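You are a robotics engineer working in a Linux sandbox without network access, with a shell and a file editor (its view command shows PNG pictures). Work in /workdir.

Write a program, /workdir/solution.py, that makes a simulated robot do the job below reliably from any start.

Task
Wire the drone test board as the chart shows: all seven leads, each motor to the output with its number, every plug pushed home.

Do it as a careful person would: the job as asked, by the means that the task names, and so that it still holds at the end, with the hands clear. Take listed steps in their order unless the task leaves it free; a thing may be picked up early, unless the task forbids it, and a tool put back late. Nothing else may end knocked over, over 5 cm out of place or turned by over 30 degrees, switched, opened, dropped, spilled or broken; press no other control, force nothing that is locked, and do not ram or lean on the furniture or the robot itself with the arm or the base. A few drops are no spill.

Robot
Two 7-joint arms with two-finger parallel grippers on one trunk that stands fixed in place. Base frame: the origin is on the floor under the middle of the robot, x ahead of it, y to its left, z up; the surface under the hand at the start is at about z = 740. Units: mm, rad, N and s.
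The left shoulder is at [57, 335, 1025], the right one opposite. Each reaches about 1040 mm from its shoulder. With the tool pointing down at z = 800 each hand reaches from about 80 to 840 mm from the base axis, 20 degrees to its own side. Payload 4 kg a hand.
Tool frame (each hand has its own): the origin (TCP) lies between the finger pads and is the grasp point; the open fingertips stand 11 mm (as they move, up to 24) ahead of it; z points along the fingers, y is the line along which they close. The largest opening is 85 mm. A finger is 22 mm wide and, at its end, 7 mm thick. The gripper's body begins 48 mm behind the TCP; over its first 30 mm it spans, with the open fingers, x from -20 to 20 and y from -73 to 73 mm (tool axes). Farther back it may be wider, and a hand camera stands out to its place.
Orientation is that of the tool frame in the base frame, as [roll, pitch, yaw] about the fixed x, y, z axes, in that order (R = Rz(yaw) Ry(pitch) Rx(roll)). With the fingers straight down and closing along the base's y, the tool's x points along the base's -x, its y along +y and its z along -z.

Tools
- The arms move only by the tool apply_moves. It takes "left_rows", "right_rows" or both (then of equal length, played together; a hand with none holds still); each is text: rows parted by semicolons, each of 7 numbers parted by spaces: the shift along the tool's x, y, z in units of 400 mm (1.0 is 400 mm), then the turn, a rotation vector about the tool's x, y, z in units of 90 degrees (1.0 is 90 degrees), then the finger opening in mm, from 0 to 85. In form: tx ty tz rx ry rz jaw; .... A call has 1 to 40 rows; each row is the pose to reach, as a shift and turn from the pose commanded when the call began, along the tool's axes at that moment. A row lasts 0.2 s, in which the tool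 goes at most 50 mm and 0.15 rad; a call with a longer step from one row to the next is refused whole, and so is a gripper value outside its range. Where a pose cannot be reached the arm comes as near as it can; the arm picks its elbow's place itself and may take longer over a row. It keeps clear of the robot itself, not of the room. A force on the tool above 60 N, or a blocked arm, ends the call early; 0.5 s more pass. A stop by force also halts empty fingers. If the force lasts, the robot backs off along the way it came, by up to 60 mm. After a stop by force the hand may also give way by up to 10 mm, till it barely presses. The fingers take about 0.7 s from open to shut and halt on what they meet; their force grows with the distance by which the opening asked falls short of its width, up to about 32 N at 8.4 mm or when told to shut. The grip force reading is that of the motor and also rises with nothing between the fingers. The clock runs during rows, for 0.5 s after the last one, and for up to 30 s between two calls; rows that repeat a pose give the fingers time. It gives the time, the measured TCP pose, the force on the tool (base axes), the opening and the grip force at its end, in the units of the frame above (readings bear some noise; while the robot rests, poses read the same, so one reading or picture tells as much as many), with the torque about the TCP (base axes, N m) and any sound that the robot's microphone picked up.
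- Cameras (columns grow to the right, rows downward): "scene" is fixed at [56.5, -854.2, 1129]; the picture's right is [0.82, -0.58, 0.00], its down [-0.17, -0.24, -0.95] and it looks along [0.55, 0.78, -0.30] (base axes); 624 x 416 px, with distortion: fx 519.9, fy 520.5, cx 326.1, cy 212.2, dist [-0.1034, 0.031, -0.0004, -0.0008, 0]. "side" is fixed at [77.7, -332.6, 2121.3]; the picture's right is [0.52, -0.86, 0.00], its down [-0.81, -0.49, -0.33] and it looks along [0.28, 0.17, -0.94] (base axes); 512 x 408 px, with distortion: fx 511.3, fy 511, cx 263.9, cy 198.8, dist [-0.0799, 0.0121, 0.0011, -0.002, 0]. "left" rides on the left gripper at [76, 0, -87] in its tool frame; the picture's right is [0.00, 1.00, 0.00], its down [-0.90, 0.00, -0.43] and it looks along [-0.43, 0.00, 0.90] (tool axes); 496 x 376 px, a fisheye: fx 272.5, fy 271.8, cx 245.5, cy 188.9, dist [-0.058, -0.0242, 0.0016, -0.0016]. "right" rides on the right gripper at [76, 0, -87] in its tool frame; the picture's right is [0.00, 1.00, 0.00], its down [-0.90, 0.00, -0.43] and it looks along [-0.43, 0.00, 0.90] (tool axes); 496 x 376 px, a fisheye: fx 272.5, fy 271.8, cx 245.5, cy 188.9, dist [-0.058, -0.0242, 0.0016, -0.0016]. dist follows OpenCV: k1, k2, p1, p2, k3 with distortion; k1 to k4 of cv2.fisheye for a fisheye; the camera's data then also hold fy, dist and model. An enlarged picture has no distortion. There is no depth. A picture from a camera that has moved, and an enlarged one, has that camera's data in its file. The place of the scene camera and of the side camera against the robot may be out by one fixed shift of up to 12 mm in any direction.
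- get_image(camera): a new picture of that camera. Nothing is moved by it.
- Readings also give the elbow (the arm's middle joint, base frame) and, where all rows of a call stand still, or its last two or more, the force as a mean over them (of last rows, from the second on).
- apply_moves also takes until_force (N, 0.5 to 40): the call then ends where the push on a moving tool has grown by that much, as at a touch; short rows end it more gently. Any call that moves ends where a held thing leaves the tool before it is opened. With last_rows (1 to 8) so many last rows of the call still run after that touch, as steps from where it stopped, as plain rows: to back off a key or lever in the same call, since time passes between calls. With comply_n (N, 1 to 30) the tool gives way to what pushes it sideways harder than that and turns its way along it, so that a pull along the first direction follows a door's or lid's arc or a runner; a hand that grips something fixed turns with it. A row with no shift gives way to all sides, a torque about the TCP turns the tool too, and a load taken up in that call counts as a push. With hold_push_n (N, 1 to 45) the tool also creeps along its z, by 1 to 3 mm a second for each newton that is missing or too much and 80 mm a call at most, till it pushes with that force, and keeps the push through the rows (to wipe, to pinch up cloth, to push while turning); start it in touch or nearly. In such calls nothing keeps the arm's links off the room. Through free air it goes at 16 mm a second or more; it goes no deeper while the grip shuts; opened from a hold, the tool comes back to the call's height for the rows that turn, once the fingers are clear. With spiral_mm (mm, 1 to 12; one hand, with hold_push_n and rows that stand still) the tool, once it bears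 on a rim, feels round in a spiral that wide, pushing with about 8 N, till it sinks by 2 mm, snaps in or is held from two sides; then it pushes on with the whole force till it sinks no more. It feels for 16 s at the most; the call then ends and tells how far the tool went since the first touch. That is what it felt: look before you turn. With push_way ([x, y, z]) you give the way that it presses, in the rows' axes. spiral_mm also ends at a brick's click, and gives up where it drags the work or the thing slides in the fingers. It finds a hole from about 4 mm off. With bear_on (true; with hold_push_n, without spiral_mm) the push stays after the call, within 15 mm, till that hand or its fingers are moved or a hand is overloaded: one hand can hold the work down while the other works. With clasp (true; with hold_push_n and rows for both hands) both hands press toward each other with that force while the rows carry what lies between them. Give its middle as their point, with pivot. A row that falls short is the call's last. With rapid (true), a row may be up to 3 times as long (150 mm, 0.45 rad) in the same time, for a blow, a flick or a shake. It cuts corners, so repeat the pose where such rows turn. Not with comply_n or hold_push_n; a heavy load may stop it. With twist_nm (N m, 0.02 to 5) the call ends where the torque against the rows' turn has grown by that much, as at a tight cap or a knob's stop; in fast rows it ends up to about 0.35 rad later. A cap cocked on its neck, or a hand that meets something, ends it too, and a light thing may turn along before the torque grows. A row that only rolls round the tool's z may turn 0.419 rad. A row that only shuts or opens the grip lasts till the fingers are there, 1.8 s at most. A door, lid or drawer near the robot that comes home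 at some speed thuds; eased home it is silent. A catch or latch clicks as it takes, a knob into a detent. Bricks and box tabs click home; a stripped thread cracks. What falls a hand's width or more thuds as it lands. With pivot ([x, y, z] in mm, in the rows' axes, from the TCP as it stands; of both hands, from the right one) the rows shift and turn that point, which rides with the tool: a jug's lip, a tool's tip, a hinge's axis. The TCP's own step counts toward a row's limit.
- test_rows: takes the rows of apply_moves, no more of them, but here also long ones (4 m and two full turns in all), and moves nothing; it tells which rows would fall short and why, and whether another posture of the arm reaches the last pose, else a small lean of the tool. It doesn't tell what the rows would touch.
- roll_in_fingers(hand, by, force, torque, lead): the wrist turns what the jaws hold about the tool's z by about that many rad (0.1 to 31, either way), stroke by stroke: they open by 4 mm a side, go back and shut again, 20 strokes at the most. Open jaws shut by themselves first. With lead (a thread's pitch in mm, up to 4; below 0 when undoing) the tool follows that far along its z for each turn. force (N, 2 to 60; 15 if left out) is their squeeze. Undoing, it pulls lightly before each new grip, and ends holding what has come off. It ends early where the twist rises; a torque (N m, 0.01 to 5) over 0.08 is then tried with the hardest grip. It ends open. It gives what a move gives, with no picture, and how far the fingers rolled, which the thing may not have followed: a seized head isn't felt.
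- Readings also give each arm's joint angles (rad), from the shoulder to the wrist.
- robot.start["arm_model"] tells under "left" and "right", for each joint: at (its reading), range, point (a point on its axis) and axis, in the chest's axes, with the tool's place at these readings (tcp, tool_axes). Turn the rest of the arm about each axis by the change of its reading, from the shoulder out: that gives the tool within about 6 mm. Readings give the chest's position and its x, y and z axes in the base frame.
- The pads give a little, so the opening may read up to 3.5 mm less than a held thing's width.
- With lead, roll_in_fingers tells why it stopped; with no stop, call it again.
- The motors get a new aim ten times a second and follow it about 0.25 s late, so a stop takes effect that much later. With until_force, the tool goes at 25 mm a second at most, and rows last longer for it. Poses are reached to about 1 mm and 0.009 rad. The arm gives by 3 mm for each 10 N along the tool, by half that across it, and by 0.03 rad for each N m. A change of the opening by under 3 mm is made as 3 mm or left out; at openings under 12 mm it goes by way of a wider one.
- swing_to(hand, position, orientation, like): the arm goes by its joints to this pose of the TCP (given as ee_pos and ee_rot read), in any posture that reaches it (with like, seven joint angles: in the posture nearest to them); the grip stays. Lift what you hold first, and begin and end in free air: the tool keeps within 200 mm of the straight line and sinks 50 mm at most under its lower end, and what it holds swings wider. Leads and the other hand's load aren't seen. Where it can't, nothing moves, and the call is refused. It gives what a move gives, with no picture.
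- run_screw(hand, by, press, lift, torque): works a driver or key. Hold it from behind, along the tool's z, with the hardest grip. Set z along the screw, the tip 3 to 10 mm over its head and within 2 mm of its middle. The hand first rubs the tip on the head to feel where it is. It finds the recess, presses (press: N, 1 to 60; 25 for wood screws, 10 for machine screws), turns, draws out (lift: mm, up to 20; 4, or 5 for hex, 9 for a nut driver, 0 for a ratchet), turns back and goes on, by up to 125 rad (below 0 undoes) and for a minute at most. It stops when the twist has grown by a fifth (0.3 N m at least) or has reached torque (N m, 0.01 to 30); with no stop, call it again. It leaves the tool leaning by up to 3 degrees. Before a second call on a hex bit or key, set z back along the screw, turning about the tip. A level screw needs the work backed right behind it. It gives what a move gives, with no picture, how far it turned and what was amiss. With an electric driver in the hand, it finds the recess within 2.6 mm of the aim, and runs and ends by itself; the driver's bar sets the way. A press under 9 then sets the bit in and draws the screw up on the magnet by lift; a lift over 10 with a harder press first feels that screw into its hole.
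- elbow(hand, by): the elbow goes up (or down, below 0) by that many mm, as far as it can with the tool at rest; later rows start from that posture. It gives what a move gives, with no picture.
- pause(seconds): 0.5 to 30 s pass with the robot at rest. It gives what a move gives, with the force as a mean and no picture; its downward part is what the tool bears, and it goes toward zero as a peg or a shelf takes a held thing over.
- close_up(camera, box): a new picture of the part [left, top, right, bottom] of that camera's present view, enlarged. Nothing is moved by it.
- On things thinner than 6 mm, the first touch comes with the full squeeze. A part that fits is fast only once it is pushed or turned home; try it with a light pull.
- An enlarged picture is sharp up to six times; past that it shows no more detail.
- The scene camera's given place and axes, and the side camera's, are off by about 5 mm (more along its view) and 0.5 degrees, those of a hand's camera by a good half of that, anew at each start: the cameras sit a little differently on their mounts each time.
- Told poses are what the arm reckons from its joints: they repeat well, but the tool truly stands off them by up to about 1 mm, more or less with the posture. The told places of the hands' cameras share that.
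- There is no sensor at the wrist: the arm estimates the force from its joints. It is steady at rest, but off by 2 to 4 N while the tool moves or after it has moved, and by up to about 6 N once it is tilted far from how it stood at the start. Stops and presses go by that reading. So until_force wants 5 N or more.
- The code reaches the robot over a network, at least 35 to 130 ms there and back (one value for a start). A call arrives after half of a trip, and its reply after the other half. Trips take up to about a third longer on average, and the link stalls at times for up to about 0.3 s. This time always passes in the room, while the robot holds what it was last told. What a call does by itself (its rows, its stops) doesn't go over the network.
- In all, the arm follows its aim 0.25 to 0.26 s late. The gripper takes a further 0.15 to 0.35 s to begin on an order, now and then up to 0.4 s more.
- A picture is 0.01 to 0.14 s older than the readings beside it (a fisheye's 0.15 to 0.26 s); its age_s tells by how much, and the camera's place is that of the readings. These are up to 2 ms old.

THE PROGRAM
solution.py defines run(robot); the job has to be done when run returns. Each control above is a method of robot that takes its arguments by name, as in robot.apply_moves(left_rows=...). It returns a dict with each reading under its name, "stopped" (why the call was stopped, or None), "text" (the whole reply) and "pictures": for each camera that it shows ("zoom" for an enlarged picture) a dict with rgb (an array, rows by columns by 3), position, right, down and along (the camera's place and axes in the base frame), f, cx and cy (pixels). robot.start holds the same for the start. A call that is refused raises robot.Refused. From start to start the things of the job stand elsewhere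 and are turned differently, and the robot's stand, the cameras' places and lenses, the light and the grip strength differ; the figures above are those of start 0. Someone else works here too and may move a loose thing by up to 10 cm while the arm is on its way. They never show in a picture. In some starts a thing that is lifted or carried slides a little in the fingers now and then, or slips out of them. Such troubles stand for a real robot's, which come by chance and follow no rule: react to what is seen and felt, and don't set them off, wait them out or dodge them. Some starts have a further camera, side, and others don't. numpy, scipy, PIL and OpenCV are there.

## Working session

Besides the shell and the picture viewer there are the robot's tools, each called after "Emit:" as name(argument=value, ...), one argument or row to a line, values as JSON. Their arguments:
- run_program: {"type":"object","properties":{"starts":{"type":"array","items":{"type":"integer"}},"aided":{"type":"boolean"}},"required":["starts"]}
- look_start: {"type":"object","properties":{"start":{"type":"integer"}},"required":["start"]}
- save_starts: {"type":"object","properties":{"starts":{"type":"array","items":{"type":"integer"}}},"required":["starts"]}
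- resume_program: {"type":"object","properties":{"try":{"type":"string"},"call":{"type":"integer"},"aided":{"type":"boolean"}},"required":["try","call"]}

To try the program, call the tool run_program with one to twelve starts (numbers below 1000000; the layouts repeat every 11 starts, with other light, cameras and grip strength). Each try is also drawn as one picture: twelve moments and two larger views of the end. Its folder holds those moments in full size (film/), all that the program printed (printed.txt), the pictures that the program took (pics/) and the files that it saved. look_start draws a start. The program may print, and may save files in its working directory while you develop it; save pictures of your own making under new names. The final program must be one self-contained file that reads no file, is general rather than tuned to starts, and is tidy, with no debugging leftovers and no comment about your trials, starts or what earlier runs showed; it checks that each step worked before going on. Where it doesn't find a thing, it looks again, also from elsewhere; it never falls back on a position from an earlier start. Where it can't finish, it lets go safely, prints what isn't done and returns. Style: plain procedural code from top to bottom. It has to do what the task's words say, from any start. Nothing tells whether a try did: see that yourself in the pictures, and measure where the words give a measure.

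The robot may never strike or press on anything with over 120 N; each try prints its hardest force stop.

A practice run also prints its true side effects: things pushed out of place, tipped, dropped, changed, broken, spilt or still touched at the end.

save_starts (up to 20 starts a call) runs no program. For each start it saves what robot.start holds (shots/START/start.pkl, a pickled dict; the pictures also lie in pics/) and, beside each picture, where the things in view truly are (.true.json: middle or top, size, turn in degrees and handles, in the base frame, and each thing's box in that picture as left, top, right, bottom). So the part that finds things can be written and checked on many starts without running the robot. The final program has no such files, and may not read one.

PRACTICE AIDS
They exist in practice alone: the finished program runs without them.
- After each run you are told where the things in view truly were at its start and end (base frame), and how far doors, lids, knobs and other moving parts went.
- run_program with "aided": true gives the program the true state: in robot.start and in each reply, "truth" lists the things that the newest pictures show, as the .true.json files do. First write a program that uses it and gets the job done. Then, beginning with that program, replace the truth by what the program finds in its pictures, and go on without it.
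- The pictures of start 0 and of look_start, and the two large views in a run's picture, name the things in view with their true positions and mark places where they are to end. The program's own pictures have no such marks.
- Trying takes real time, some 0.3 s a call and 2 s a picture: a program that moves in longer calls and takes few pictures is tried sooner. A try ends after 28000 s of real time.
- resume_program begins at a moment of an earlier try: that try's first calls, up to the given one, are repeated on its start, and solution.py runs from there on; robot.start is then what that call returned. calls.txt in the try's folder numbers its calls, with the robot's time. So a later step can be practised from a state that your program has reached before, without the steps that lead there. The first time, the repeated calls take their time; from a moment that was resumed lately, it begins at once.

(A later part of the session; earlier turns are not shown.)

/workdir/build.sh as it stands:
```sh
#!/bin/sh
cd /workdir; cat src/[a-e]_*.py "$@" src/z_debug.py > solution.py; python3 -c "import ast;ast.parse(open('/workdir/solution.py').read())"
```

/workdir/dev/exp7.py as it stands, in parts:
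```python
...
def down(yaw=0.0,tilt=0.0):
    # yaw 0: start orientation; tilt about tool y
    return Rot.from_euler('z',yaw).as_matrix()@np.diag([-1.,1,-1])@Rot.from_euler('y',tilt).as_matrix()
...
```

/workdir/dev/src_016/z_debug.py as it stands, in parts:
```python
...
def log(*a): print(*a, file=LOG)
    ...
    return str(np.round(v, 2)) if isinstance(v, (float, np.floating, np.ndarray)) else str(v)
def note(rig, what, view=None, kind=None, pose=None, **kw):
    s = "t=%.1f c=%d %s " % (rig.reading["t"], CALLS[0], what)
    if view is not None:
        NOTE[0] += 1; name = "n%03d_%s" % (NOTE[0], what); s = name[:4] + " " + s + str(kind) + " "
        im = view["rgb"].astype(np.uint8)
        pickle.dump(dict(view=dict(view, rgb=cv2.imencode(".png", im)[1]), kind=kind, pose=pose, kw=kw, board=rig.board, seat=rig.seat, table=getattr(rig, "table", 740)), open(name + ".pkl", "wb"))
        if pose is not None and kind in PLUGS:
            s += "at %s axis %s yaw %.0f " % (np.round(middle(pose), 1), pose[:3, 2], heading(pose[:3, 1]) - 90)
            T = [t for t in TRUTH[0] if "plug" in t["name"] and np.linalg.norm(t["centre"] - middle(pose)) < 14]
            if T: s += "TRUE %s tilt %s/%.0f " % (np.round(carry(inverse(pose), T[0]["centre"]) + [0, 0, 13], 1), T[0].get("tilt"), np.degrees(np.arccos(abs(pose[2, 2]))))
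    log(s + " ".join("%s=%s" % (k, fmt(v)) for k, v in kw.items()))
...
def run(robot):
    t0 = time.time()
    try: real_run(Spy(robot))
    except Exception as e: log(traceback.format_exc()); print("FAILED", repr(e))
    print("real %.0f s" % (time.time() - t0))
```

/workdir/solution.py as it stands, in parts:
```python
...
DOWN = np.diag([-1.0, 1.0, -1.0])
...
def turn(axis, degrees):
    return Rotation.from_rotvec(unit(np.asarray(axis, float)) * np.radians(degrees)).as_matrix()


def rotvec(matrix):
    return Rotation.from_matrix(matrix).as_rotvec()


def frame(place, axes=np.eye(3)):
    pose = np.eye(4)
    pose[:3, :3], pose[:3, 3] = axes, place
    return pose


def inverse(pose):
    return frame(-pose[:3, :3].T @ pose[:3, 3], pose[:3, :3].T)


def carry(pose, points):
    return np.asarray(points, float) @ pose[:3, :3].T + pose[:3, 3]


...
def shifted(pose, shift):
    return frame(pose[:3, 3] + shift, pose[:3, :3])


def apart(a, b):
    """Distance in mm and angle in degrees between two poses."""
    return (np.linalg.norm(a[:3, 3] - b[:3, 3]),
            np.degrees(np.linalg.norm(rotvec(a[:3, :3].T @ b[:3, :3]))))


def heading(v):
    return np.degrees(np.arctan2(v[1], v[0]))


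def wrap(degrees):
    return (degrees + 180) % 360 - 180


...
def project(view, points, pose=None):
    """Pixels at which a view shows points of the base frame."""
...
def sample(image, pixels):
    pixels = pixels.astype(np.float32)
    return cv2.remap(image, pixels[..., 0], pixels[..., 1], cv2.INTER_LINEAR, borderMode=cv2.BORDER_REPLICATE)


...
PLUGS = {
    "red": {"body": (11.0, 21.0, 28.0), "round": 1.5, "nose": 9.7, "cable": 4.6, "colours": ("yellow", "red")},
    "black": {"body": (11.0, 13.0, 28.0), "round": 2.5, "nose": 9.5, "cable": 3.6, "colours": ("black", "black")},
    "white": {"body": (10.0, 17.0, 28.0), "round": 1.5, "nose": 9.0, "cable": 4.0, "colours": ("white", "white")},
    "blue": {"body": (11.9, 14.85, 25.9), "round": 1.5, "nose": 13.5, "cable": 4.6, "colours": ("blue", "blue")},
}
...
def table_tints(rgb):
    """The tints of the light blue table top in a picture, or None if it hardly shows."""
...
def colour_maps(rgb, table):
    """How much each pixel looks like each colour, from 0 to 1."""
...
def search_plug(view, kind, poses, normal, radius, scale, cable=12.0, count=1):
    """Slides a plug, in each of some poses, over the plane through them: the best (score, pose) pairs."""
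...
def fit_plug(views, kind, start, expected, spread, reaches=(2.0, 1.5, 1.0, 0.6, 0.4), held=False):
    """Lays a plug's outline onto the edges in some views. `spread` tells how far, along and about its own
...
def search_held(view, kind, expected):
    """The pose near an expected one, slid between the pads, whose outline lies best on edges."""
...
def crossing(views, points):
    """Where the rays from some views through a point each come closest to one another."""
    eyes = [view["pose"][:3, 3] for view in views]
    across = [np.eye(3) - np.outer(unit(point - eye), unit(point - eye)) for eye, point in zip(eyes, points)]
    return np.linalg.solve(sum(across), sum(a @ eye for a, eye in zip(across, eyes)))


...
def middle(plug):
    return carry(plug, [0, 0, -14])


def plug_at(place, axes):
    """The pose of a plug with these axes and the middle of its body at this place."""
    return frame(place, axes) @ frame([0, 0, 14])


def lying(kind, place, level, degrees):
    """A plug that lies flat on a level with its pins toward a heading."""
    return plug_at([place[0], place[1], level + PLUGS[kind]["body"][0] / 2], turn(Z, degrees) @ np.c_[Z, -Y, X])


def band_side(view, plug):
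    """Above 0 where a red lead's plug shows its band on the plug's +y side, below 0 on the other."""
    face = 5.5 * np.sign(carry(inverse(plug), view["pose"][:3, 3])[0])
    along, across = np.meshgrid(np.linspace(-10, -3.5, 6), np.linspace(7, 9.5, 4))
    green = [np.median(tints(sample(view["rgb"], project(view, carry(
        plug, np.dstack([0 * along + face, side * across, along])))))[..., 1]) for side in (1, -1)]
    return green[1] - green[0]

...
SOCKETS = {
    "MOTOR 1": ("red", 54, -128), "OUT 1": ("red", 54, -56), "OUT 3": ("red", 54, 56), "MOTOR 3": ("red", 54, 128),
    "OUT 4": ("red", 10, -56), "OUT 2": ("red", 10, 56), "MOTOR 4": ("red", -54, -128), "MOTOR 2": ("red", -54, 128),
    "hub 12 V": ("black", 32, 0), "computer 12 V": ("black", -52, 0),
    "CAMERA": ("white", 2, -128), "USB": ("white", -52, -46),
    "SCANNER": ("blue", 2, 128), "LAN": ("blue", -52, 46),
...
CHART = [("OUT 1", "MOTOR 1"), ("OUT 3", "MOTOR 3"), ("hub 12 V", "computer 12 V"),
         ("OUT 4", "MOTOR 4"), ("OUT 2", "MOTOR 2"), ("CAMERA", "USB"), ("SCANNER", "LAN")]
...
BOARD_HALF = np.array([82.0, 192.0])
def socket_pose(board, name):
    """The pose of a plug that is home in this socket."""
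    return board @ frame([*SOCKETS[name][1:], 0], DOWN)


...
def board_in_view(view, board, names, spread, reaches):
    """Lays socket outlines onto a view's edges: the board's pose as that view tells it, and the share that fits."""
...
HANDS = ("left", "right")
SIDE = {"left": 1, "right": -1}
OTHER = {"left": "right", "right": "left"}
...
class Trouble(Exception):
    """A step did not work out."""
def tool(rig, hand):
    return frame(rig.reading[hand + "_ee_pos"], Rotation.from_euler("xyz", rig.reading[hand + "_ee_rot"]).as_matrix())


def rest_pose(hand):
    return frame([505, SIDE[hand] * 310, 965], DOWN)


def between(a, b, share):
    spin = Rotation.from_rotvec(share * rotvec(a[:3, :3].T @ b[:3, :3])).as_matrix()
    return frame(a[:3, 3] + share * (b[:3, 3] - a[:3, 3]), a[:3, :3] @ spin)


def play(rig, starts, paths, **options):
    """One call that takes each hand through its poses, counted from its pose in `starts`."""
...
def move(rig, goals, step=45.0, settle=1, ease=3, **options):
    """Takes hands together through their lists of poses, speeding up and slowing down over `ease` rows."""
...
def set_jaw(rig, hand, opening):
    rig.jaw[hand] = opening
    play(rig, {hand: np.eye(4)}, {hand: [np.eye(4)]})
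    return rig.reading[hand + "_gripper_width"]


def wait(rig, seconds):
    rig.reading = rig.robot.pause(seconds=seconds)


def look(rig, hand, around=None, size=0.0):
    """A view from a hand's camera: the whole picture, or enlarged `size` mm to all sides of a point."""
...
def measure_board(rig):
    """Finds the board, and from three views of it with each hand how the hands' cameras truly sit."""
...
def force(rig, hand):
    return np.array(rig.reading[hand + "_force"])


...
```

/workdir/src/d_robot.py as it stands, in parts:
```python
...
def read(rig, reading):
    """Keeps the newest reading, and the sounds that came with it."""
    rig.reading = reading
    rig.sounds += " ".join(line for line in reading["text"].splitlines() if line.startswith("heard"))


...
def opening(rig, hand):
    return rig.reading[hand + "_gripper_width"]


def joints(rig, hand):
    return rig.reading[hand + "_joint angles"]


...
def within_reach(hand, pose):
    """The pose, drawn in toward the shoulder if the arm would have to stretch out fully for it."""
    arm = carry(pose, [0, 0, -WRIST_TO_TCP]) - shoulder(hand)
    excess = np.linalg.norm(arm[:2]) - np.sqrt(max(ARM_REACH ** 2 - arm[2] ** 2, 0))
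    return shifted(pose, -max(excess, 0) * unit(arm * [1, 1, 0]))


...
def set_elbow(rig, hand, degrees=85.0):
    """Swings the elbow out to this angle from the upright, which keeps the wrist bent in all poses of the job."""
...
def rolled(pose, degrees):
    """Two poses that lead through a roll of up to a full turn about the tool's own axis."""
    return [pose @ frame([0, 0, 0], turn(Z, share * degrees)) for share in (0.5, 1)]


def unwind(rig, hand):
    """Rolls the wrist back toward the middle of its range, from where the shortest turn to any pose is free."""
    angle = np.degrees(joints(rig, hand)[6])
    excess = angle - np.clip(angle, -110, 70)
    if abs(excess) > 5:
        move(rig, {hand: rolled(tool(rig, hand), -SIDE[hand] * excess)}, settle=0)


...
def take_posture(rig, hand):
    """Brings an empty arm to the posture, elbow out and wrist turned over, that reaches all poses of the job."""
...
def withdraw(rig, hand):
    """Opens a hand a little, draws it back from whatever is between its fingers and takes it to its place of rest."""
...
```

```bash
cd /workdir; cat > src/e_task.py <<'E'

# ---------------------------------------------------------------- taking a lead up
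# A plug is pushed in from the plugging grip: the fingers on its narrow sides, the tool leaning by LEAN
# from its axis so that the cable passes the gripper and the camera sees the pins. A lying plug can't
# be gripped so; a hanging one can. So one hand lifts the lead and the hands take turns at its hanging end.
# A hand's grip is None, "flat" (as taken from the table), "good" (the plugging grip) or "poor" (slid).

LEAN = 32.0
PLUGGING_GRIP = inverse(frame([0, 0, -19], turn(Y, -LEAN)) @ frame([0, 0, -13]))
FINGER_REACH = 23.0
STRIP_X = 445.0


def on_board(rig, point):
    return bool(np.all(abs(carry(inverse(rig.board), point)[:2]) < BOARD_HALF))


def lying_plugs(rig, hand, on_edge):
    """What may be plugs of the wanted kind on the table under a hand's camera, as (merit, place) pairs."""
    view = look(rig, hand)
    poses = [lying(rig.kind, view["pose"][:3, 3] + 80 * X, rig.table, a, on_edge) for a in range(0, 360, 12)]
    found = [(score, middle(plug)) for score, plug in search_plug(view, rig.kind, poses, Z, 300, 0.8, cable=22, count=10)]
    note(rig, "survey", view, found=[(round(s, 2), *np.round(p[:2]).tolist()) for s, p in found if s > 0.15])
    return [(score - place[0] / 400 - sum(np.linalg.norm(place - miss) < 25 for miss in rig.misses), place)
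            for score, place in found if score > 0.2 and not on_board(rig, place)]


def finger_room(rig, view, plug, width):
    """How much of the table beside a lying plug, where the fingers go, is free."""
    along, across = np.meshgrid(np.arange(-12, 13.0), np.r_[width / 2 + 2:width / 2 + 13, -width / 2 - 12:-width / 2 - 1])
    points = carry(frame([*middle(plug)[:2], rig.table + 3], turn(Z, heading(plug[:3, 2]))), np.dstack([along, across, 0 * along]))
    return float(np.mean(colour_maps(sample(view["rgb"], project(view, points)), table_tints(view["rgb"]))["table"] > 0.3))


def examine_lying(rig, hand, place):
    """Looks at a place from close by: the plug that lies there and how it may be gripped, or None."""
    kind = rig.kind
    rig.jaw[hand] = 35
    move(rig, {hand: [within_reach(hand, frame([*place[:2], rig.table + 105], DOWN))]}, settle=2)
    view = look(rig, hand, place, 60)
    fits = []
    for on_edge in (False, True):
        poses = [lying(kind, place, rig.table, a, on_edge) for a in range(0, 360, 10)]
        (score, rough), = search_plug(view, kind, poses, Z, 20, 1.6, cable=16)
        spread = [4, 1, 4, 5, 10, 5] if on_edge else [1, 4, 4, 10, 5, 5]
        for start in (spun(rough, a) for a in (-6, 0, 6) if score > 0.15):
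            plug, share = fit_plug([view], kind, start, start, spread, (3, 2, 1.2, 0.6, 0.4))
            fits.append((share + 0.5 * score - 0.1 * on_edge, on_edge, plug))
    if not fits:
        note(rig, "nothing", view)
        return None
    merit, on_edge, plug = max(fits, key=lambda fit: fit[0])
    width = PLUGS[kind]["body"][0 if on_edge else 1]
    room = finger_room(rig, view, plug, width)
    note(rig, "lying", view, kind, plug, merits=np.array([f[0] for f in fits]), edge=on_edge, room=room, band=band_side(view, plug))
    if merit < 0.55 or on_board(rig, middle(plug)):
        return None
    axes = turn(Z, heading(plug[:3, 2]) - 180) @ DOWN
    grasp = frame([*middle(plug)[:2], rig.table + FINGER_REACH + (2 if room > 0.97 else 5.2)], axes)
    if apart(within_reach(hand, grasp), grasp)[0] > 0:
        return None
    return SimpleNamespace(hand=hand, grasp=grasp, width=width,
                           handy=kind != "red" or on_edge or band_side(view, plug) < 0)


def find_lead(rig):
    """A plug of the wanted kind on the table; of a red lead, the end whose band suits the hand-over."""
    seen, second_best = [], None
    for on_edge in (False, True):
        for x, y in ((505, 310), (440, 140), (600, 340), (450, 470)):
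            move(rig, {hand: [frame([x, SIDE[hand] * y, 965], DOWN)] for hand in HANDS})
            found = [(merit, place, hand) for hand in HANDS for merit, place in lying_plugs(rig, hand, on_edge)]
            for _, place, _ in sorted(found, key=lambda f: -f[0]):
                if any(np.linalg.norm(place - other) < 15 for other in seen):
                    continue
                seen.append(place)
                hand = "left" if place[1] > rig.board[1, 3] else "right"
                move(rig, {hand: [within_reach(hand, frame([*place[:2], 965], DOWN))], OTHER[hand]: [rest_pose(OTHER[hand])]}, settle=0)
                plug = examine_lying(rig, hand, place)
                if plug and plug.handy:
                    return plug
                second_best = second_best or plug
                move(rig, {hand: [shifted(tool(rig, hand), 120 * Z)]}, settle=0)
        if second_best:
            hand, place = second_best.hand, second_best.grasp[:3, 3]
            move(rig, {hand: [within_reach(hand, frame([*place[:2], 965], DOWN))], OTHER[hand]: [rest_pose(OTHER[hand])]}, settle=0)
            second_best = examine_lying(rig, hand, place)
            if second_best:
                return second_best
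    raise Trouble(f"no {rig.kind} lead is to be seen")


def pick_up(rig):
    """Finds a lead on the table and lifts it by one plug."""
    rig.jaw.update(left=85, right=85)
    plug = find_lead(rig)
    hand, grasp = plug.hand, plug.grasp
    rig.misses.append(grasp[:3, 3] - 20 * Z)
    rig.jaw[hand] = plug.width + 12
    wrist = np.degrees(joints(rig, hand)[6])
    roll = np.degrees(rotvec(tool(rig, hand)[:3, :3].T @ grasp[:3, :3])[2])
    roll = SIDE[hand] * (wrap(wrist + SIDE[hand] * roll) - wrist)
    halfway = rolled(frame([*grasp[:2, 3], tool(rig, hand)[2, 3] - 20], tool(rig, hand)[:3, :3]), roll)[0]
    move(rig, {hand: [halfway, shifted(grasp, 40 * Z), shifted(grasp, 16 * Z)]})
    move(rig, {hand: [grasp]}, step=8, until_force=8)
    if abs(set_jaw(rig, hand, 0) - plug.width) > 3.5:
        set_jaw(rig, hand, plug.width + 12)
        raise Trouble("the fingers missed the plug")
    rig.misses.pop()
    rig.grip[hand] = "flat"
    along_cable = -grasp[:3, 0] * [1, 1, 0]
    move(rig, {hand: [within_reach(hand, shifted(grasp, rise * Z + run * along_cable))
                      for rise, run in ((40, 0), (170, 60), (325, 70))]}, step=35, settle=0)
    bring_round(rig, hand)


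def bring_round(rig, hand):
    """Carries a lifted lead round the board's corner, turning its hanging end toward the other hand."""
    corner = [STRIP_X + 5, SIDE[hand] * 390, rig.table + 350]
    if abs(wrap(heading(-tool(rig, hand)[:3, 0]))) > 45:
        move(rig, {hand: [frame(corner, tool(rig, hand)[:3, :3])]}, settle=0)
        unwind(rig, hand)
    move(rig, {hand: [frame(corner, facing(hand))]}, settle=0)


# ---------------------------------------------------------------- handing it over

def facing(hand):
    """The axes of a hanging plug that this hand can take from its own side."""
    return turn(Z, -SIDE[hand] * 90) @ DOWN


def hanging_place(rig, hand):
    return np.array([STRIP_X, SIDE[hand] * 30, rig.table + 90])


def showing_pose(rig, hand, twist=0.0):
    """Where a hand holds its plug so that the lead's other plug hangs in front of the board, twisted so far."""
    if rig.grip[hand] == "flat":
        pose = frame([0, SIDE[hand] * 100, 255], facing(hand))
    else:
        way = turn(Z, -SIDE[hand] * 28) @ X
        axes = turn(np.cross(Z, way), 85) @ turn(Z, SIDE[hand] * 85) @ DOWN @ turn(Y, 180)
        pose = plug_at(78 * way + 240 * Z, axes) @ inverse(PLUGGING_GRIP)
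    return frame(hanging_place(rig, OTHER[hand]), turn(Z, twist)) @ pose


def grasp_pose(plug, back=0.0):
    return plug @ inverse(PLUGGING_GRIP) @ frame([0, 0, -back])


def spot_hanging(view, expected, kind, radius):
    """The rough pose of a plug that hangs near an expected one, or None."""
    (score, rough), = search_plug(view, kind, [spun(expected, a) for a in range(-60, 91, 30)], Z, radius, 1.4)
    return plug_at(middle(rough), expected[:3, :3]) if score > 0.12 else None


def watch_hanging(rig, hand, expected):
    """Waits till the hanging plug has stopped swinging; gives a view of it and its rough pose."""
    seconds, misses = 6.0, 0
    for _ in range(8):
        wait(rig, seconds)
        views = []
        for _ in range(3):
            views.append(look(rig, hand, middle(expected), 66))
            time.sleep(0.2)
        spots = [spot_hanging(view, expected, rig.kind, 60) for view in views]
        if any(spot is None for spot in spots):
            note(rig, "miss", views[0], rig.kind, expected)
            seconds, misses = 3.0, misses + 1
            if misses > 2:
                break
            continue
        swing = np.linalg.norm(np.ptp([middle(spot) for spot in spots], axis=0))
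        note(rig, "hanging", views[2], rig.kind, spots[2], swing=swing)
        if swing < 2.5:
            return views[2], spots[2]
        seconds = float(np.clip(3 * np.log(swing / 1.5), 1, 8))
    raise Trouble("the hanging plug is not to be made out")


def locate_hanging(rig, hand, expected):
    """The pose of the hanging plug from views from two sides, and these views."""
    kind = rig.kind
    view, rough = watch_hanging(rig, hand, expected)
    move(rig, {hand: [grasp_pose(spun(rough, SIDE[hand] * 28), 72)]}, settle=2)
    views = [view, look(rig, hand, middle(rough), 42)]
    second = spot_hanging(views[1], rough, kind, 20)
    centre = middle(rough) if second is None else crossing(views, [middle(rough), middle(second)])
    starts = [spun(plug_at(centre + lift * Z, rough[:3, :3]), a) for a in range(-60, 91, 30) for lift in (0, 3)]
    plug, share = max((fit_plug(views, kind, start, start, [4, 4, 4, 3, 3, 15], (3, 2, 1.2, 0.6)) for start in starts),
                      key=lambda fit: fit[1])
    band = sum(band_side(view, plug) for view in views)
    note(rig, "second", views[1], kind, plug, share=share, band=band)
    if share < 0.35:
        raise Trouble("the hanging plug's pose is not to be made out")
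    if band < 0 if kind == "red" else abs(wrap(turned_away(hand, plug) - 8)) > 90:
        plug = plug @ frame([0, 0, 0], turn(Z, 180))
    return plug, views


def turned_away(hand, plug):
    """By how many degrees a hanging plug is turned from facing a hand toward facing the robot."""
    return SIDE[hand] * wrap(heading(plug[:3, 1]) - heading(facing(hand)[:, 1]))


def plug_in_hand(rig, hand, view):
    """Measures anew how a hand holds its plug, which may have slid between the pads."""
    at = view["told"] @ inverse(rig.seat[hand])
    rough = search_held(view, rig.kind, at @ rig.held[hand])
    plug, share = fit_plug([view], rig.kind, rough, rough, [0.15, 0.7, 1, 0.5, 0.15, 0.3], (1, 0.7, 0.5, 0.4), held=True)
    note(rig, "held", view, rig.kind, plug, share=share, moved=inverse(at @ rig.held[hand]) @ plug, grip=inverse(at @ PLUGGING_GRIP) @ plug)
    rig.held[hand] = inverse(at) @ plug
    slide = (inverse(PLUGGING_GRIP) @ rig.held[hand])[2, 3]
    rig.grip[hand] = "good" if share > 0.25 and -3.5 < slide < 8 else "poor"


def check_held(rig, hand):
    plug_in_hand(rig, hand, look(rig, hand, middle(tool(rig, hand) @ rig.held[hand]), 30))


def take_hanging(rig, hand):
    """This hand takes the plug that hangs from the other hand, in the plugging grip."""
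    holder, twist = OTHER[hand], 0.0
    expected = plug_at(hanging_place(rig, hand), facing(hand))
    rig.jaw[hand] = 60
    for _ in range(3):
        move(rig, {holder: [showing_pose(rig, holder, twist)], hand: [grasp_pose(expected, 85)]}, step=35, ease=5)
        set_elbow(rig, hand)
        plug, views = locate_hanging(rig, hand, expected)
        away = turned_away(hand, plug)
        if -42 < away < 55:
            break
        twist -= SIDE[hand] * (away - np.clip(away, -25, 40))
        if rig.grip[holder] != "flat" or abs(twist) > 80:
            rig.stuck += 2
            raise Trouble("the hanging plug faces the wrong way")
    else:
        raise Trouble("the hanging plug does not turn round")
    move(rig, {hand: [grasp_pose(plug, 55)]}, settle=2)
    views.append(look(rig, hand, middle(plug), 34))
    plug, share = fit_plug(views, rig.kind, plug, plug, [2, 2, 2, 2, 2, 6])
    note(rig, "closer", views[2], rig.kind, plug, share=share)
    if share < 0.42:
        raise Trouble("the hanging plug's pose is not to be made out")
    move(rig, {hand: [grasp_pose(plug, 25), grasp_pose(plug)]}, step=20)
    grip = inverse(tool(rig, hand)) @ plug
    if abs(set_jaw(rig, hand, 0) - PLUGS[rig.kind]["body"][1]) > 1.2:
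        raise Trouble("the fingers missed the hanging plug")
    rig.held[hand] = plug_at(middle(grip) * [1, 0, 1], turn(Y, np.degrees(np.arctan2(grip[0, 2], grip[2, 2]))))
    check_held(rig, hand)


def let_hang(rig, hand):
    """This hand lets its plug go, low down, while the other hand takes over holding the lead up."""
    holder = OTHER[hand]
    set_elbow(rig, holder, 95)
    goal = showing_pose(rig, holder)
    low = frame([STRIP_X + 5, SIDE[hand] * 140, rig.table + 150], facing(hand))
    move(rig, {holder: [shifted(between(tool(rig, holder), goal, 0.5), 20 * X), goal],
               hand: [shifted(low, [0, SIDE[hand] * 30, 70]), low]})
    set_jaw(rig, hand, 60)
    rig.grip[hand] = None
    move(rig, {hand: [shifted(low, [0, SIDE[hand] * 50, 40])]}, settle=0)


def put_down(rig, hand):
    """Lays the lead that hangs from this hand out on the table, along the front of the board."""
    far, near = (rig.board[1, 3] + SIDE[hand] * y for y in (-140, 150))
    start = shifted(showing_pose(rig, hand), (far - hanging_place(rig, OTHER[hand])[1]) * Y)
    end = frame([STRIP_X, near, rig.table + (30 if rig.grip[hand] == "flat" else 50)], facing(hand))
    move(rig, {hand: [start]}, step=30, ease=5)
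    wait(rig, 3)
    move(rig, {hand: [shifted(end, [0, -SIDE[hand] * 100, 130]), end]}, step=25)
    withdraw(rig, hand)


# ---------------------------------------------------------------- plugging in

def over(rig, hand, socket, height):
    """The tool's pose that holds its plug straight over a socket, the tip that high above it."""
    return shifted(socket, (PLUGS[rig.kind]["nose"] + height) * Z) @ inverse(rig.held[hand])


def side_by_side(rig, hand):
    """The poses through which a hand goes from the hand-over till it stands beside the other, plug down."""
    return [grasp_pose(frame([x, SIDE[hand] * 88, rig.table + z], turn(Z, -SIDE[hand] * degrees) @ DOWN))
            for x, z, degrees in ((460, 170, 90), (475, 200, 45), (510, 210, 0))]


def press(rig, hand, socket):
    """Pushes the held plug straight into a socket, step by step, and eases off; tells whether it snapped home."""
    def tip():
        return carry(tool(rig, hand) @ rig.held[hand], [0, 0, PLUGS[rig.kind]["nose"]])

    def go(goal):
        play(rig, {hand: aim}, {hand: [between(aim, goal, 0.5), goal]})
        return tool(rig, hand) if rig.reading["stopped"] else goal

    move(rig, {hand: [over(rig, hand, socket, 1.5)]}, step=5)
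    aim, idle, felt = tool(rig, hand), force(rig, hand), False
    note(rig, "above", tip=tip() - socket[:3, 3])
    shift = (socket[:3, 3] - tip()) * [0.5, 0.5, 1] - 8 * Z
    snaps = rig.sounds.count("snap")
    for _ in range(18):
        tilt = rotvec(socket[:3, :3] @ (tool(rig, hand) @ rig.held[hand])[:3, :3].T)
        lever = carry(aim @ rig.held[hand], [0, 0, PLUGS[rig.kind]["nose"]])
        aim = go(frame(lever + shift, Rotation.from_rotvec(0.6 * np.clip(tilt, -0.03, 0.03)).as_matrix()) @ frame(-lever) @ aim)
        push = force(rig, hand) - idle
        note(rig, "push", tip=tip() - socket[:3, 3], force=push, tilt=np.degrees(tilt))
        if rig.sounds.count("snap") > snaps or push[2] > 38 or rig.reading["stopped"]:
            break
        if push[2] > 9 and tip()[2] > socket[2, 3] - 3.2 and not felt:
            play(rig, {hand: aim}, {hand: [aim] * 3}, hold_push_n=12, spiral_mm=4,
                 push_way=[float(v) for v in aim[:3, :3].T @ -Z])
            aim, felt, push = tool(rig, hand), True, force(rig, hand) - idle
            note(rig, "spiral", tip=tip() - socket[:3, 3], force=push)
        shift = 0.2 * push * [1, 1, 0] - 4.5 * Z
    go(tool(rig, hand))
    note(rig, "eased", tip=tip() - socket[:3, 3], force=force(rig, hand) - idle, grip=rig.reading[hand + "_finger_force"])
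    return rig.sounds.count("snap") > snaps


def push_in(rig, hand, name):
    """Pushes the plug that this hand holds over a socket home, lets it go and draws back."""
    set_elbow(rig, hand, 80)
    for lean in (0, 4, -4):
        socket = socket_pose(rig.board, name)
        move(rig, {hand: [over(rig, hand, socket, 12)]}, step=25, settle=2)
        view = look(rig, hand, socket[:3, 3] + 25 * Z, 40)
        plug_in_hand(rig, hand, view)
        if rig.grip[hand] != "good":
            raise Trouble("the plug has slid in the fingers")
        seen, share = board_in_view(view, rig.board, [name], np.array([0.6, 1, 0.7, 0.1, 0.1, 0.3]), (1.5, 1, 0.6, 0.4))
        note(rig, "socket", view, name, seen, share=share, off=socket_pose(seen, name)[:3, 3] - socket[:3, 3])
        if share > 0.6:
            socket = socket_pose(seen, name)
        if press(rig, hand, socket @ frame([0, 0, 0], turn(Y, lean))):
            break
    else:
        move(rig, {hand: [over(rig, hand, socket_pose(rig.board, name), 12)]}, step=10)
        rig.grip[hand] = "poor"
        raise Trouble(f"the plug did not snap into {name}")
    rig.seated.add(name)
    rig.grip[hand] = None
    set_jaw(rig, hand, PLUGS[rig.kind]["body"][1] + 14)
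    at = tool(rig, hand)
    move(rig, {hand: [at @ frame([0, 0, -45]), shifted(at @ frame([0, 0, -130]), 50 * Z)]}, settle=0)
    move(rig, {hand: [rest_pose(hand)]}, settle=0)
    note(rig, "seated " + name)


def plug_first(rig, pair):
    """Both hands carry the lead to the board; one waits at the side while the other plugs its end in."""
    move(rig, {hand: side_by_side(rig, hand) for hand in HANDS})
    for hand in HANDS:
        check_held(rig, hand)
        if rig.grip[hand] != "good":
            raise Trouble("a plug has slid in the fingers")
    inner, outer = sorted(pair, key=lambda name: (abs(SOCKETS[name][2]), -SOCKETS[name][1]))
    waiter = "left" if SOCKETS[outer][2] >= 0 else "right"
    hand = OTHER[waiter]
    socket = socket_pose(rig.board, inner)
    aside = shifted(socket, [-25, SIDE[waiter] * 170, 0])
    move(rig, {hand: [over(rig, hand, socket, 150), over(rig, hand, socket, 45)],
               waiter: [over(rig, waiter, aside, 150), over(rig, waiter, aside, 60)]}, settle=0)
    push_in(rig, hand, inner)


def plug_second(rig, hand, name):
    move(rig, {hand: [over(rig, hand, socket_pose(rig.board, name), 45)]}, settle=0)
    push_in(rig, hand, name)


def unplug(rig, name):
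    """Pulls a seated plug out in the plugging grip, so that the lead's other end can be taken up again."""
    hand = "left" if SOCKETS[name][2] >= 0 else "right"
    socket = socket_pose(rig.board, name)
    rig.held[hand] = PLUGGING_GRIP
    rig.jaw[hand] = PLUGS[rig.kind]["body"][1] + 14
    move(rig, {hand: [shifted(grasp_pose(socket, 130), 50 * Z)]}, settle=0)
    set_elbow(rig, hand, 80)
    move(rig, {hand: [grasp_pose(socket, 45), grasp_pose(socket, 15)]}, step=25)
    move(rig, {hand: [grasp_pose(socket)]}, step=8, until_force=12)
    rig.held[hand] = inverse(tool(rig, hand)) @ socket
    if abs(set_jaw(rig, hand, 0) - PLUGS[rig.kind]["body"][1]) > 1.5:
        if opening(rig, hand) < 2:
            rig.seated.discard(name)
        raise Trouble(f"the fingers missed the plug in {name}")
    rig.grip[hand] = "good"
    rig.seated.discard(name)
    move(rig, {hand: [over(rig, hand, socket, 40)]}, step=5)
    check_held(rig, hand)
    raise_lead(rig, hand)


def raise_lead(rig, hand):
    """Lifts the lead that hangs from a plugging grip clear of the board and brings it to the front."""
    at = tool(rig, hand)
    front = grasp_pose(frame([STRIP_X + 20, SIDE[hand] * 40, rig.table + 330], facing(hand)))
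    set_elbow(rig, hand, 90)
    move(rig, {hand: [within_reach(hand, shifted(at, (rig.table + 400 - at[2, 3]) * Z)), front]}, step=25, settle=0)
    set_elbow(rig, hand, 95)


# ---------------------------------------------------------------- the job

def holders(rig):
    """The hands that still hold something; a grip whose opening has changed counts as poor."""
    for hand in HANDS:
        if rig.grip[hand] and opening(rig, hand) < 2:
            rig.grip[hand] = None
        elif rig.grip[hand] == "good" and abs(opening(rig, hand) - PLUGS[rig.kind]["body"][1]) > 1.5:
            rig.grip[hand] = "poor"
    return [hand for hand in HANDS if rig.grip[hand]]


def regroup(rig, pair):
    """After a mishap, brings the hands to where the next step can begin; if stuck, puts the lead down."""
    wait(rig, 1)
    holding = holders(rig)
    for hand in HANDS:
        if hand not in holding:
            withdraw(rig, hand)
    if len(holding) == 2:
        if tool(rig, holding[0])[0, 3] > 490 and tool(rig, holding[1])[0, 3] > 490:
            move(rig, {hand: [shifted(tool(rig, hand), (rig.table + 230 - tool(rig, hand)[2, 3]) * Z),
                              *side_by_side(rig, hand)[::-1]] for hand in HANDS}, step=30)
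        if rig.stuck >= 3:
            let_hang(rig, min(holding, key=lambda hand: rig.grip[hand] == "good"))
            regroup(rig, pair)
    elif holding and rig.seated & set(pair):
        hand, = holding
        move(rig, {hand: [shifted(tool(rig, hand), 30 * Z)]}, step=10)
        if rig.stuck >= 2 or rig.grip[hand] != "good":
            withdraw(rig, hand)
    elif holding:
        hand, = holding
        at = tool(rig, hand)
        if apart(at, showing_pose(rig, hand))[0] > 150 and rig.grip[hand] == "flat":
            move(rig, {hand: [within_reach(hand, shifted(at, (rig.table + 350 - at[2, 3]) * Z))]}, step=25, settle=0)
            bring_round(rig, hand)
        elif apart(at, showing_pose(rig, hand))[1] > 20 and rig.grip[hand] != "flat":
            raise_lead(rig, hand)
        if rig.stuck >= 2:
            put_down(rig, hand)


def next_step(rig, pair):
    """Does what comes next for a lead, by what the hands hold and what is plugged in."""
    holding = holders(rig)
    free = [name for name in pair if name not in rig.seated]
    unfit = [hand for hand in holding if rig.grip[hand] != "good"]
    if len(free) == 1 and unfit:
        raise Trouble("the plug has slid in the fingers")
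    if len(free) == 1 and holding:
        plug_second(rig, holding[0], free[0])
    elif len(free) == 1:
        unplug(rig, next(name for name in pair if name in rig.seated))
    elif not holding:
        pick_up(rig)
    elif len(holding) == 1:
        take_hanging(rig, OTHER[holding[0]])
    elif unfit:
        let_hang(rig, min(unfit, key=lambda hand: rig.grip[hand] != "flat"))
    else:
        plug_first(rig, pair)


def wire_lead(rig, pair):
    """Works at one connection till both plugs are home, or till too much has gone wrong."""
    rig.kind, rig.stuck, rig.misses = SOCKETS[pair[0]][0], 0, []
    mishaps, troubled = 0, False
    while mishaps < 10 and not rig.seated >= set(pair):
        try:
            if troubled:
                regroup(rig, pair)
            troubled = False
            next_step(rig, pair)
            rig.stuck = 0
        except Trouble as trouble:
            print(f"{pair[0]} to {pair[1]}: {trouble}")
            note(rig, "TROUBLE " + str(trouble), grip=rig.grip)
            mishaps, troubled = mishaps + 1, True
            rig.stuck += 1
    if troubled:
        let_go(rig, pair)


def let_go(rig, pair):
    """Puts down whatever the hands hold and takes them clear."""
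    rig.stuck = 3
    for _ in range(2):
        try:
            return regroup(rig, pair)
        except Trouble as trouble:
            print(f"while letting go: {trouble}")
    for hand in HANDS:
        rig.grip[hand] = None
        set_jaw(rig, hand, 60)


def start_up(robot):
    rig = SimpleNamespace(robot=robot, reading=robot.start, sounds="", seated=set(), board=None, table=740.0,
                          jaw=dict.fromkeys(HANDS, 85), grip=dict.fromkeys(HANDS), held=dict.fromkeys(HANDS),
                          mount=dict.fromkeys(HANDS, np.eye(4)), lens={}, seat={})
    for hand in HANDS:
        rig.lens[hand] = look(rig, hand)
        rig.seat[hand] = inverse(tool(rig, hand)) @ rig.lens[hand]["told"]
    return rig


def run(robot):
    rig = start_up(robot)
    for hand in HANDS:
        take_posture(rig, hand)
    measure_board(rig)
    for pair in CHART:
        wire_lead(rig, pair)
    missing = [f"{a} to {b}" for a, b in CHART if not rig.seated >= {a, b}]
    print("Not done: " + ", ".join(missing) if missing else "All seven leads are plugged in.")
E
sed -i 's/^def note(rig, what, view=None, kind=None, pose=None, \*\*kw):/def note(rig, what, view=None, kind=None, pose=None, **kw):/' src/z_debug.py
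python3 - <<'E'
s=open('/workdir/src/z_debug.py').read()
s=s.replace('print("real %.0f s" % (time.time() - t0))','log("real %.0f s" % (time.time() - t0))')
open('/workdir/src/z_debug.py','w').write(s)
s=open('/workdir/src/e_task.py').read()
s=s.replace('print(f"{pair[0]} to {pair[1]}: {trouble}")','print(f"{pair[0]} to {pair[1]}: {str(trouble).split(\';\')[0]}")')
open('/workdir/src/e_task.py','w').write(s)
E
./build.sh; python3 -m pyflakes solution.py 2>&1 | head
```

```text
python3.13: No module named pyflakes
```

Emit:
run_program(
  starts=[0,1,2,3,4,5],
  aided=true,
)

```text
start 0: the program ran to its end; ended at 935 s after 529 calls; force stops 0; side effects: none; picture: runs/018_start0/film.png
truly, at the start (base frame, mm): red power lead middle [605.0, 208.0, 745.0]; yellow power plug middle [461.0, 210.0, 745.0], turned -92.0 degrees; yellow power plug middle [749.0, 210.0, 746.0], turned -89.0 degrees; red power lead middle [558.0, -275.0, 743.0]; yellow power plug middle [414.0, -281.0, 745.0], turned -88.0 degrees; yellow power plug middle [702.0, -269.0, 745.0], turned -88.0 degrees; red power lead middle [666.0, 209.0, 743.0]; yellow power plug middle [533.0, 262.0, 745.0], turned -111.0 degrees; yellow power plug middle [799.0, 154.0, 745.0], turned -112.0 degrees; red power lead middle [583.0, -324.0, 743.0]; yellow power plug middle [439.0, -327.0, 745.0], turned -89.0 degrees; yellow power plug middle [727.0, -322.0, 745.0], turned -89.0 degrees; black barrel lead middle [611.0, 283.0, 743.0]; black barrel plug middle [467.0, 290.0, 745.0], turned -92.0 degrees; black barrel plug middle [755.0, 277.0, 745.0], turned -92.0 degrees; blue network lead middle [625.0, -417.0, 744.0]
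truly, at the end (base frame, mm): red power lead middle [609.0, -144.0, 844.0]; yellow power plug middle [615.0, -106.0, 789.0], turned 90.0 degrees; yellow power plug middle [551.0, -178.0, 789.0], turned 90.0 degrees; red power lead middle [674.0, -145.0, 865.0]; yellow power plug middle [659.0, -178.0, 789.0], turned 90.0 degrees; yellow power plug middle [659.0, -106.0, 789.0], turned 90.0 degrees; red power lead middle [597.0, 33.0, 855.0]; yellow power plug middle [551.0, 78.0, 789.0], turned 90.0 degrees; yellow power plug middle [615.0, 6.0, 789.0], turned 90.0 degrees; red power lead middle [671.0, 38.0, 865.0]; yellow power plug middle [659.0, 6.0, 789.0], turned 90.0 degrees; yellow power plug middle [659.0, 78.0, 789.0], turned 90.0 degrees; black barrel lead middle [607.0, -45.0, 864.0]; black barrel plug middle [553.0, -50.0, 789.0], turned 90.0 degrees; black barrel plug middle [637.0, -50.0, 789.0], turned 91.0 degrees; blue network lead middle [589.0, 29.0, 863.0]
All seven leads are plugged in.

start 1: the program ran to its end; ended at 948 s after 539 calls; force stops 0; side effects: none; picture: runs/018_start1/film.png
truly, at the start (base frame, mm): red power lead middle [600.0, 168.0, 743.0]; yellow power plug middle [457.0, 182.0, 745.0], turned -96.0 degrees; yellow power plug middle [744.0, 153.0, 745.0], turned -96.0 degrees; red power lead middle [692.0, -321.0, 746.0]; yellow power plug middle [549.0, -302.0, 746.0], turned -98.0 degrees; yellow power plug middle [835.0, -332.0, 745.0], turned -92.0 degrees; red power lead middle [602.0, 245.0, 743.0]; yellow power plug middle [458.0, 253.0, 745.0], turned -93.0 degrees; yellow power plug middle [746.0, 238.0, 745.0], turned -93.0 degrees; red power lead middle [658.0, -321.0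, 743.0]; yellow power plug middle [521.0, -364.0, 745.0], turned -78.0 degrees; yellow power plug middle [791.0, -265.0, 745.0], turned -67.0 degrees; black barrel lead middle [679.0, 307.0, 743.0]; black barrel plug middle [535.0, 317.0, 745.0], turned -94.0 degrees; black barrel plug middle [822.0, 298.0, 745.0], turned -94.0 degrees; blue network lead middle [587.0, -395.0, 744.0]
truly, at the end (base frame, mm): red power lead middle [676.0, 48.0, 863.0]; yellow power plug middle [659.0, 78.0, 789.0], turned 90.0 degrees; yellow power plug middle [659.0, 6.0, 789.0], turned 90.0 degrees; red power lead middle [609.0, 42.0, 847.0]; yellow power plug middle [615.0, 6.0, 789.0], turned 90.0 degrees; yellow power plug middle [551.0, 78.0, 789.0], turned 90.0 degrees; red power lead middle [671.0, -139.0, 865.0]; yellow power plug middle [659.0, -106.0, 789.0], turned 90.0 degrees; yellow power plug middle [659.0, -178.0, 789.0], turned 90.0 degrees; red power lead middle [596.0, -132.0, 855.0]; yellow power plug middle [551.0, -178.0, 789.0], turned 90.0 degrees; yellow power plug middle [615.0, -106.0, 789.0], turned 90.0 degrees; black barrel lead middle [608.0, -44.0, 864.0]; black barrel plug middle [553.0, -50.0, 789.0], turned 90.0 degrees; black barrel plug middle [637.0, -50.0, 789.0], turned 90.0 degrees; blue network lead middle [590.0, 27.0, 862.0]
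All seven leads are plugged in.

start 2: the program ran to its end; ended at 923 s after 544 calls; force stops 0; side effects: none; picture: runs/018_start2/film.png
truly, at the start (base frame, mm): red power lead middle [577.0, 186.0, 743.0]; yellow power plug middle [434.0, 168.0, 745.0], turned -83.0 degrees; yellow power plug middle [720.0, 204.0, 745.0], turned -83.0 degrees; red power lead middle [665.0, -270.0, 743.0]; yellow power plug middle [521.0, -272.0, 745.0], turned -89.0 degrees; yellow power plug middle [809.0, -269.0, 745.0], turned -89.0 degrees; red power lead middle [682.0, 261.0, 743.0]; yellow power plug middle [538.0, 253.0, 745.0], turned -87.0 degrees; yellow power plug middle [826.0, 268.0, 745.0], turned -87.0 degrees; red power lead middle [697.0, -349.0, 743.0]; yellow power plug middle [554.0, -368.0, 745.0], turned -83.0 degrees; yellow power plug middle [840.0, -331.0, 745.0], turned -83.0 degrees; black barrel lead middle [573.0, 342.0, 743.0]; black barrel plug middle [439.0, 392.0, 745.0], turned -108.0 degrees; black barrel plug middle [708.0, 293.0, 745.0], turned -107.0 degrees; blue network lead middle [594.0, -316.0, 744.0]
truly, at the end (base frame, mm): red power lead middle [672.0, -136.0, 865.0]; yellow power plug middle [659.0, -106.0, 789.0], turned 90.0 degrees; yellow power plug middle [659.0, -178.0, 789.0], turned 90.0 degrees; red power lead middle [597.0, -132.0, 855.0]; yellow power plug middle [551.0, -178.0, 789.0], turned 90.0 degrees; yellow power plug middle [615.0, -106.0, 789.0], turned 90.0 degrees; red power lead middle [675.0, 45.0, 864.0]; yellow power plug middle [659.0, 78.0, 789.0], turned 90.0 degrees; yellow power plug middle [659.0, 6.0, 789.0], turned 90.0 degrees; red power lead middle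 [607.0, 42.0, 849.0]; yellow power plug middle [615.0, 6.0, 789.0], turned 90.0 degrees; yellow power plug middle [551.0, 78.0, 789.0], turned 90.0 degrees; black barrel lead middle [607.0, -45.0, 864.0]; black barrel plug middle [553.0, -50.0, 789.0], turned 90.0 degrees; black barrel plug middle [637.0, -50.0, 789.0], turned 91.0 degrees; blue network lead middle [590.0, 28.0, 863.0]
OUT 3 to MOTOR 3: the fingers missed the plug
All seven leads are plugged in.

start 3: the program ran to its end; ended at 942 s after 541 calls; force stops 0; side effects: none; picture: runs/018_start3/film.png
truly, at the start (base frame, mm): red power lead middle [655.0, 216.0, 743.0]; yellow power plug middle [516.0, 180.0, 745.0], turned -75.0 degrees; yellow power plug middle [795.0, 253.0, 745.0], turned -75.0 degrees; red power lead middle [578.0, -279.0, 743.0]; yellow power plug middle [435.0, -296.0, 745.0], turned -83.0 degrees; yellow power plug middle [721.0, -262.0, 745.0], turned -83.0 degrees; red power lead middle [666.0, 286.0, 744.0]; yellow power plug middle [526.0, 252.0, 746.0], turned -74.0 degrees; yellow power plug middle [807.0, 315.0, 745.0], turned -78.0 degrees; red power lead middle [548.0, -342.0, 743.0]; yellow power plug middle [404.0, -356.0, 745.0], turned -84.0 degrees; yellow power plug middle [691.0, -329.0, 745.0], turned -84.0 degrees; black barrel lead middle [569.0, 219.0, 743.0]; black barrel plug middle [425.0, 220.0, 745.0], turned -91.0 degrees; black barrel plug middle [712.0, 214.0, 746.0], turned -95.0 degrees; blue network lead middle [680.0, -397.0, 744.0]
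truly, at the end (base frame, mm): red power lead middle [610.0, -143.0, 845.0]; yellow power plug middle [615.0, -106.0, 789.0], turned 90.0 degrees; yellow power plug middle [551.0, -178.0, 789.0], turned 90.0 degrees; red power lead middle [673.0, 41.0, 865.0]; yellow power plug middle [659.0, 6.0, 789.0], turned 90.0 degrees; yellow power plug middle [659.0, 78.0, 789.0], turned 90.0 degrees; red power lead middle [597.0, 33.0, 855.0]; yellow power plug middle [551.0, 78.0, 789.0], turned 90.0 degrees; yellow power plug middle [615.0, 6.0, 789.0], turned 90.0 degrees; red power lead middle [675.0, -146.0, 864.0]; yellow power plug middle [659.0, -178.0, 789.0], turned 90.0 degrees; yellow power plug middle [659.0, -106.0, 789.0], turned 90.0 degrees; black barrel lead middle [606.0, -45.0, 864.0]; black barrel plug middle [553.0, -50.0, 789.0], turned 90.0 degrees; black barrel plug middle [637.0, -50.0, 789.0], turned 90.0 degrees; blue network lead middle [589.0, 29.0, 863.0]
All seven leads are plugged in.

start 4: the program ran to its end; ended at 1291 s after 738 calls; force stops 0; side effects: none; picture: runs/018_start4/film.png
truly, at the start (base frame, mm): red power lead middle [548.0, 176.0, 743.0]; yellow power plug middle [404.0, 186.0, 745.0], turned -94.0 degrees; yellow power plug middle [691.0, 166.0, 745.0], turned -94.0 degrees; red power lead middle [646.0, -308.0, 743.0]; yellow power plug middle [507.0, -269.0, 745.0], turned -106.0 degrees; yellow power plug middle [785.0, -347.0, 745.0], turned -106.0 degrees; red power lead middle [567.0, 238.0, 743.0]; yellow power plug middle [423.0, 230.0, 745.0], turned -87.0 degrees; yellow power plug middle [711.0, 245.0, 745.0], turned -87.0 degrees; red power lead middle [554.0, -345.0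, 743.0]; yellow power plug middle [410.0, -345.0, 745.0], turned -90.0 degrees; yellow power plug middle [698.0, -345.0, 745.0], turned -90.0 degrees; black barrel lead middle [567.0, 288.0, 743.0]; black barrel plug middle [423.0, 286.0, 745.0], turned -89.0 degrees; black barrel plug middle [711.0, 291.0, 745.0], turned -89.0 degrees; blue network lead middle [674.0, -434.0, 744.0]
truly, at the end (base frame, mm): red power lead middle [677.0, 49.0, 862.0]; yellow power plug middle [659.0, 78.0, 789.0], turned 90.0 degrees; yellow power plug middle [658.0, 6.0, 789.0], turned 90.0 degrees; red power lead middle [645.0, -311.0, 743.0]; yellow power plug middle [504.0, -285.0, 745.0], turned -97.0 degrees; yellow power plug middle [785.0, -347.0, 745.0], turned -106.0 degrees; red power lead middle [609.0, -140.0, 848.0]; yellow power plug middle [615.0, -106.0, 789.0], turned 90.0 degrees; yellow power plug middle [551.0, -178.0, 789.0], turned 90.0 degrees; red power lead middle [674.0, -145.0, 865.0]; yellow power plug middle [659.0, -178.0, 789.0], turned 90.0 degrees; yellow power plug middle [659.0, -106.0, 789.0], turned 90.0 degrees; black barrel lead middle [416.0, -65.0, 746.0]; black barrel plug middle [422.0, 25.0, 748.0], turned 79.0 degrees; black barrel plug middle [444.0, -200.0, 749.0], turned -90.0 degrees; blue network lead middle [589.0, 29.0, 863.0]
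hub 12 V to computer 12 V: stopped in row 4 (right hand): the held thing left the tool
hub 12 V to computer 12 V: the hanging plug is not to be made out
hub 12 V to computer 12 V: the fingers missed the plug
hub 12 V to computer 12 V: the hanging plug's pose is not to be made out
hub 12 V to computer 12 V: the hanging plug's pose is not to be made out
hub 12 V to computer 12 V: the fingers missed the plug
hub 12 V to computer 12 V: the hanging plug's pose is not to be made out
hub 12 V to computer 12 V: the hanging plug's pose is not to be made out
hub 12 V to computer 12 V: the hanging plug's pose is not to be made out
hub 12 V to computer 12 V: the hanging plug's pose is not to be made out
OUT 2 to MOTOR 2: the fingers missed the plug
OUT 2 to MOTOR 2: the right hand ended 23 mm and 0 degrees short of its goal
OUT 2 to MOTOR 2: the right hand ended 23 mm and 0 degrees short of its goal
OUT 2 to MOTOR 2: the right hand ended 23 mm and 0 degrees short of its goal
OUT 2 to MOTOR 2: the right hand ended 23 mm and 0 degrees short of its goal
OUT 2 to MOTOR 2: the right hand ended 22 mm and 1 degrees short of its goal
OUT 2 to MOTOR 2: the right hand ended 23 mm and 1 degrees short of its goal
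OUT 2 to MOTOR 2: the right hand ended 23 mm and 0 degrees short of its goal
OUT 2 to MOTOR 2: the right hand ended 23 mm and 0 degrees short of its goal
OUT 2 to MOTOR 2: the right hand ended 23 mm and 1 degrees short of its goal
Not done: hub 12 V to computer 12 V, OUT 2 to MOTOR 2

start 5: the program ran to its end; ended at 1145 s after 684 calls; force stops 0; side effects: ib power two a on the floor; ib power two b on the floor; picture: runs/018_start5/film.png
truly, at the start (base frame, mm): red power lead middle [575.0, 180.0, 743.0]; yellow power plug middle [431.0, 174.0, 745.0], turned -88.0 degrees; yellow power plug middle [718.0, 186.0, 745.0], turned -88.0 degrees; red power lead middle [630.0, -283.0, 743.0]; yellow power plug middle [488.0, -307.0, 745.0], turned -80.0 degrees; yellow power plug middle [772.0, -258.0, 745.0], turned -80.0 degrees; red power lead middle [647.0, 275.0, 743.0]; yellow power plug middle [503.0, 270.0, 745.0], turned -88.0 degrees; yellow power plug middle [791.0, 281.0, 745.0], turned -88.0 degrees; red power lead middle [678.0, -371.0, 743.0]; yellow power plug middle [534.0, -376.0, 745.0], turned -88.0 degrees; yellow power plug middle [822.0, -366.0, 745.0], turned -88.0 degrees; black barrel lead middle [552.0, 289.0, 743.0]; black barrel plug middle [408.0, 280.0, 745.0], turned -86.0 degrees; black barrel plug middle [695.0, 299.0, 745.0], turned -86.0 degrees; blue network lead middle [690.0, -422.0, 744.0]
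truly, at the end (base frame, mm): red power lead middle [672.0, -136.0, 865.0]; yellow power plug middle [659.0, -106.0, 789.0], turned 90.0 degrees; yellow power plug middle [659.0, -178.0, 789.0], turned 90.0 degrees; red power lead middle [301.0, -188.0, 7.0]; yellow power plug middle [255.0, -89.0, 11.0], turned -39.0 degrees; yellow power plug middle [402.0, -286.0, 11.0], turned 36.0 degrees; red power lead middle [608.0, -141.0, 849.0]; yellow power plug middle [615.0, -106.0, 789.0], turned 90.0 degrees; yellow power plug middle [551.0, -178.0, 789.0], turned 90.0 degrees; red power lead middle [682.0, 38.0, 858.0]; yellow power plug middle [659.0, 6.0, 789.0], turned 90.0 degrees; yellow power plug middle [660.0, 78.0, 790.0], turned 90.0 degrees; black barrel lead middle [607.0, -44.0, 864.0]; black barrel plug middle [553.0, -50.0, 789.0], turned 90.0 degrees; black barrel plug middle [637.0, -50.0, 789.0], turned 90.0 degrees; blue network lead middle [589.0, 29.0, 863.0]
OUT 3 to MOTOR 3: stopped in row 28 (left hand): the held thing left the tool
OUT 3 to MOTOR 3: the hanging plug's pose is not to be made out
OUT 2 to MOTOR 2: the left hand ended 22 mm and 1 degrees short of its goal
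OUT 2 to MOTOR 2: the left hand ended 20 mm and 0 degrees short of its goal
OUT 2 to MOTOR 2: the left hand ended 23 mm and 0 degrees short of its goal
OUT 2 to MOTOR 2: the left hand ended 22 mm and 1 degrees short of its goal
OUT 2 to MOTOR 2: the left hand ended 22 mm and 0 degrees short of its goal
OUT 2 to MOTOR 2: the left hand ended 22 mm and 0 degrees short of its goal
OUT 2 to MOTOR 2: the left hand ended 13 mm and 0 degrees short of its goal
OUT 2 to MOTOR 2: the left hand ended 22 mm and 0 degrees short of its goal
OUT 2 to MOTOR 2: the left hand ended 14 mm and 1 degrees short of its goal
OUT 2 to MOTOR 2: the left hand ended 43 mm and 2 degrees short of its goal
while letting go: the left hand ended 21 mm and 2 degrees short of its goal
Not done: OUT 2 to MOTOR 2
```

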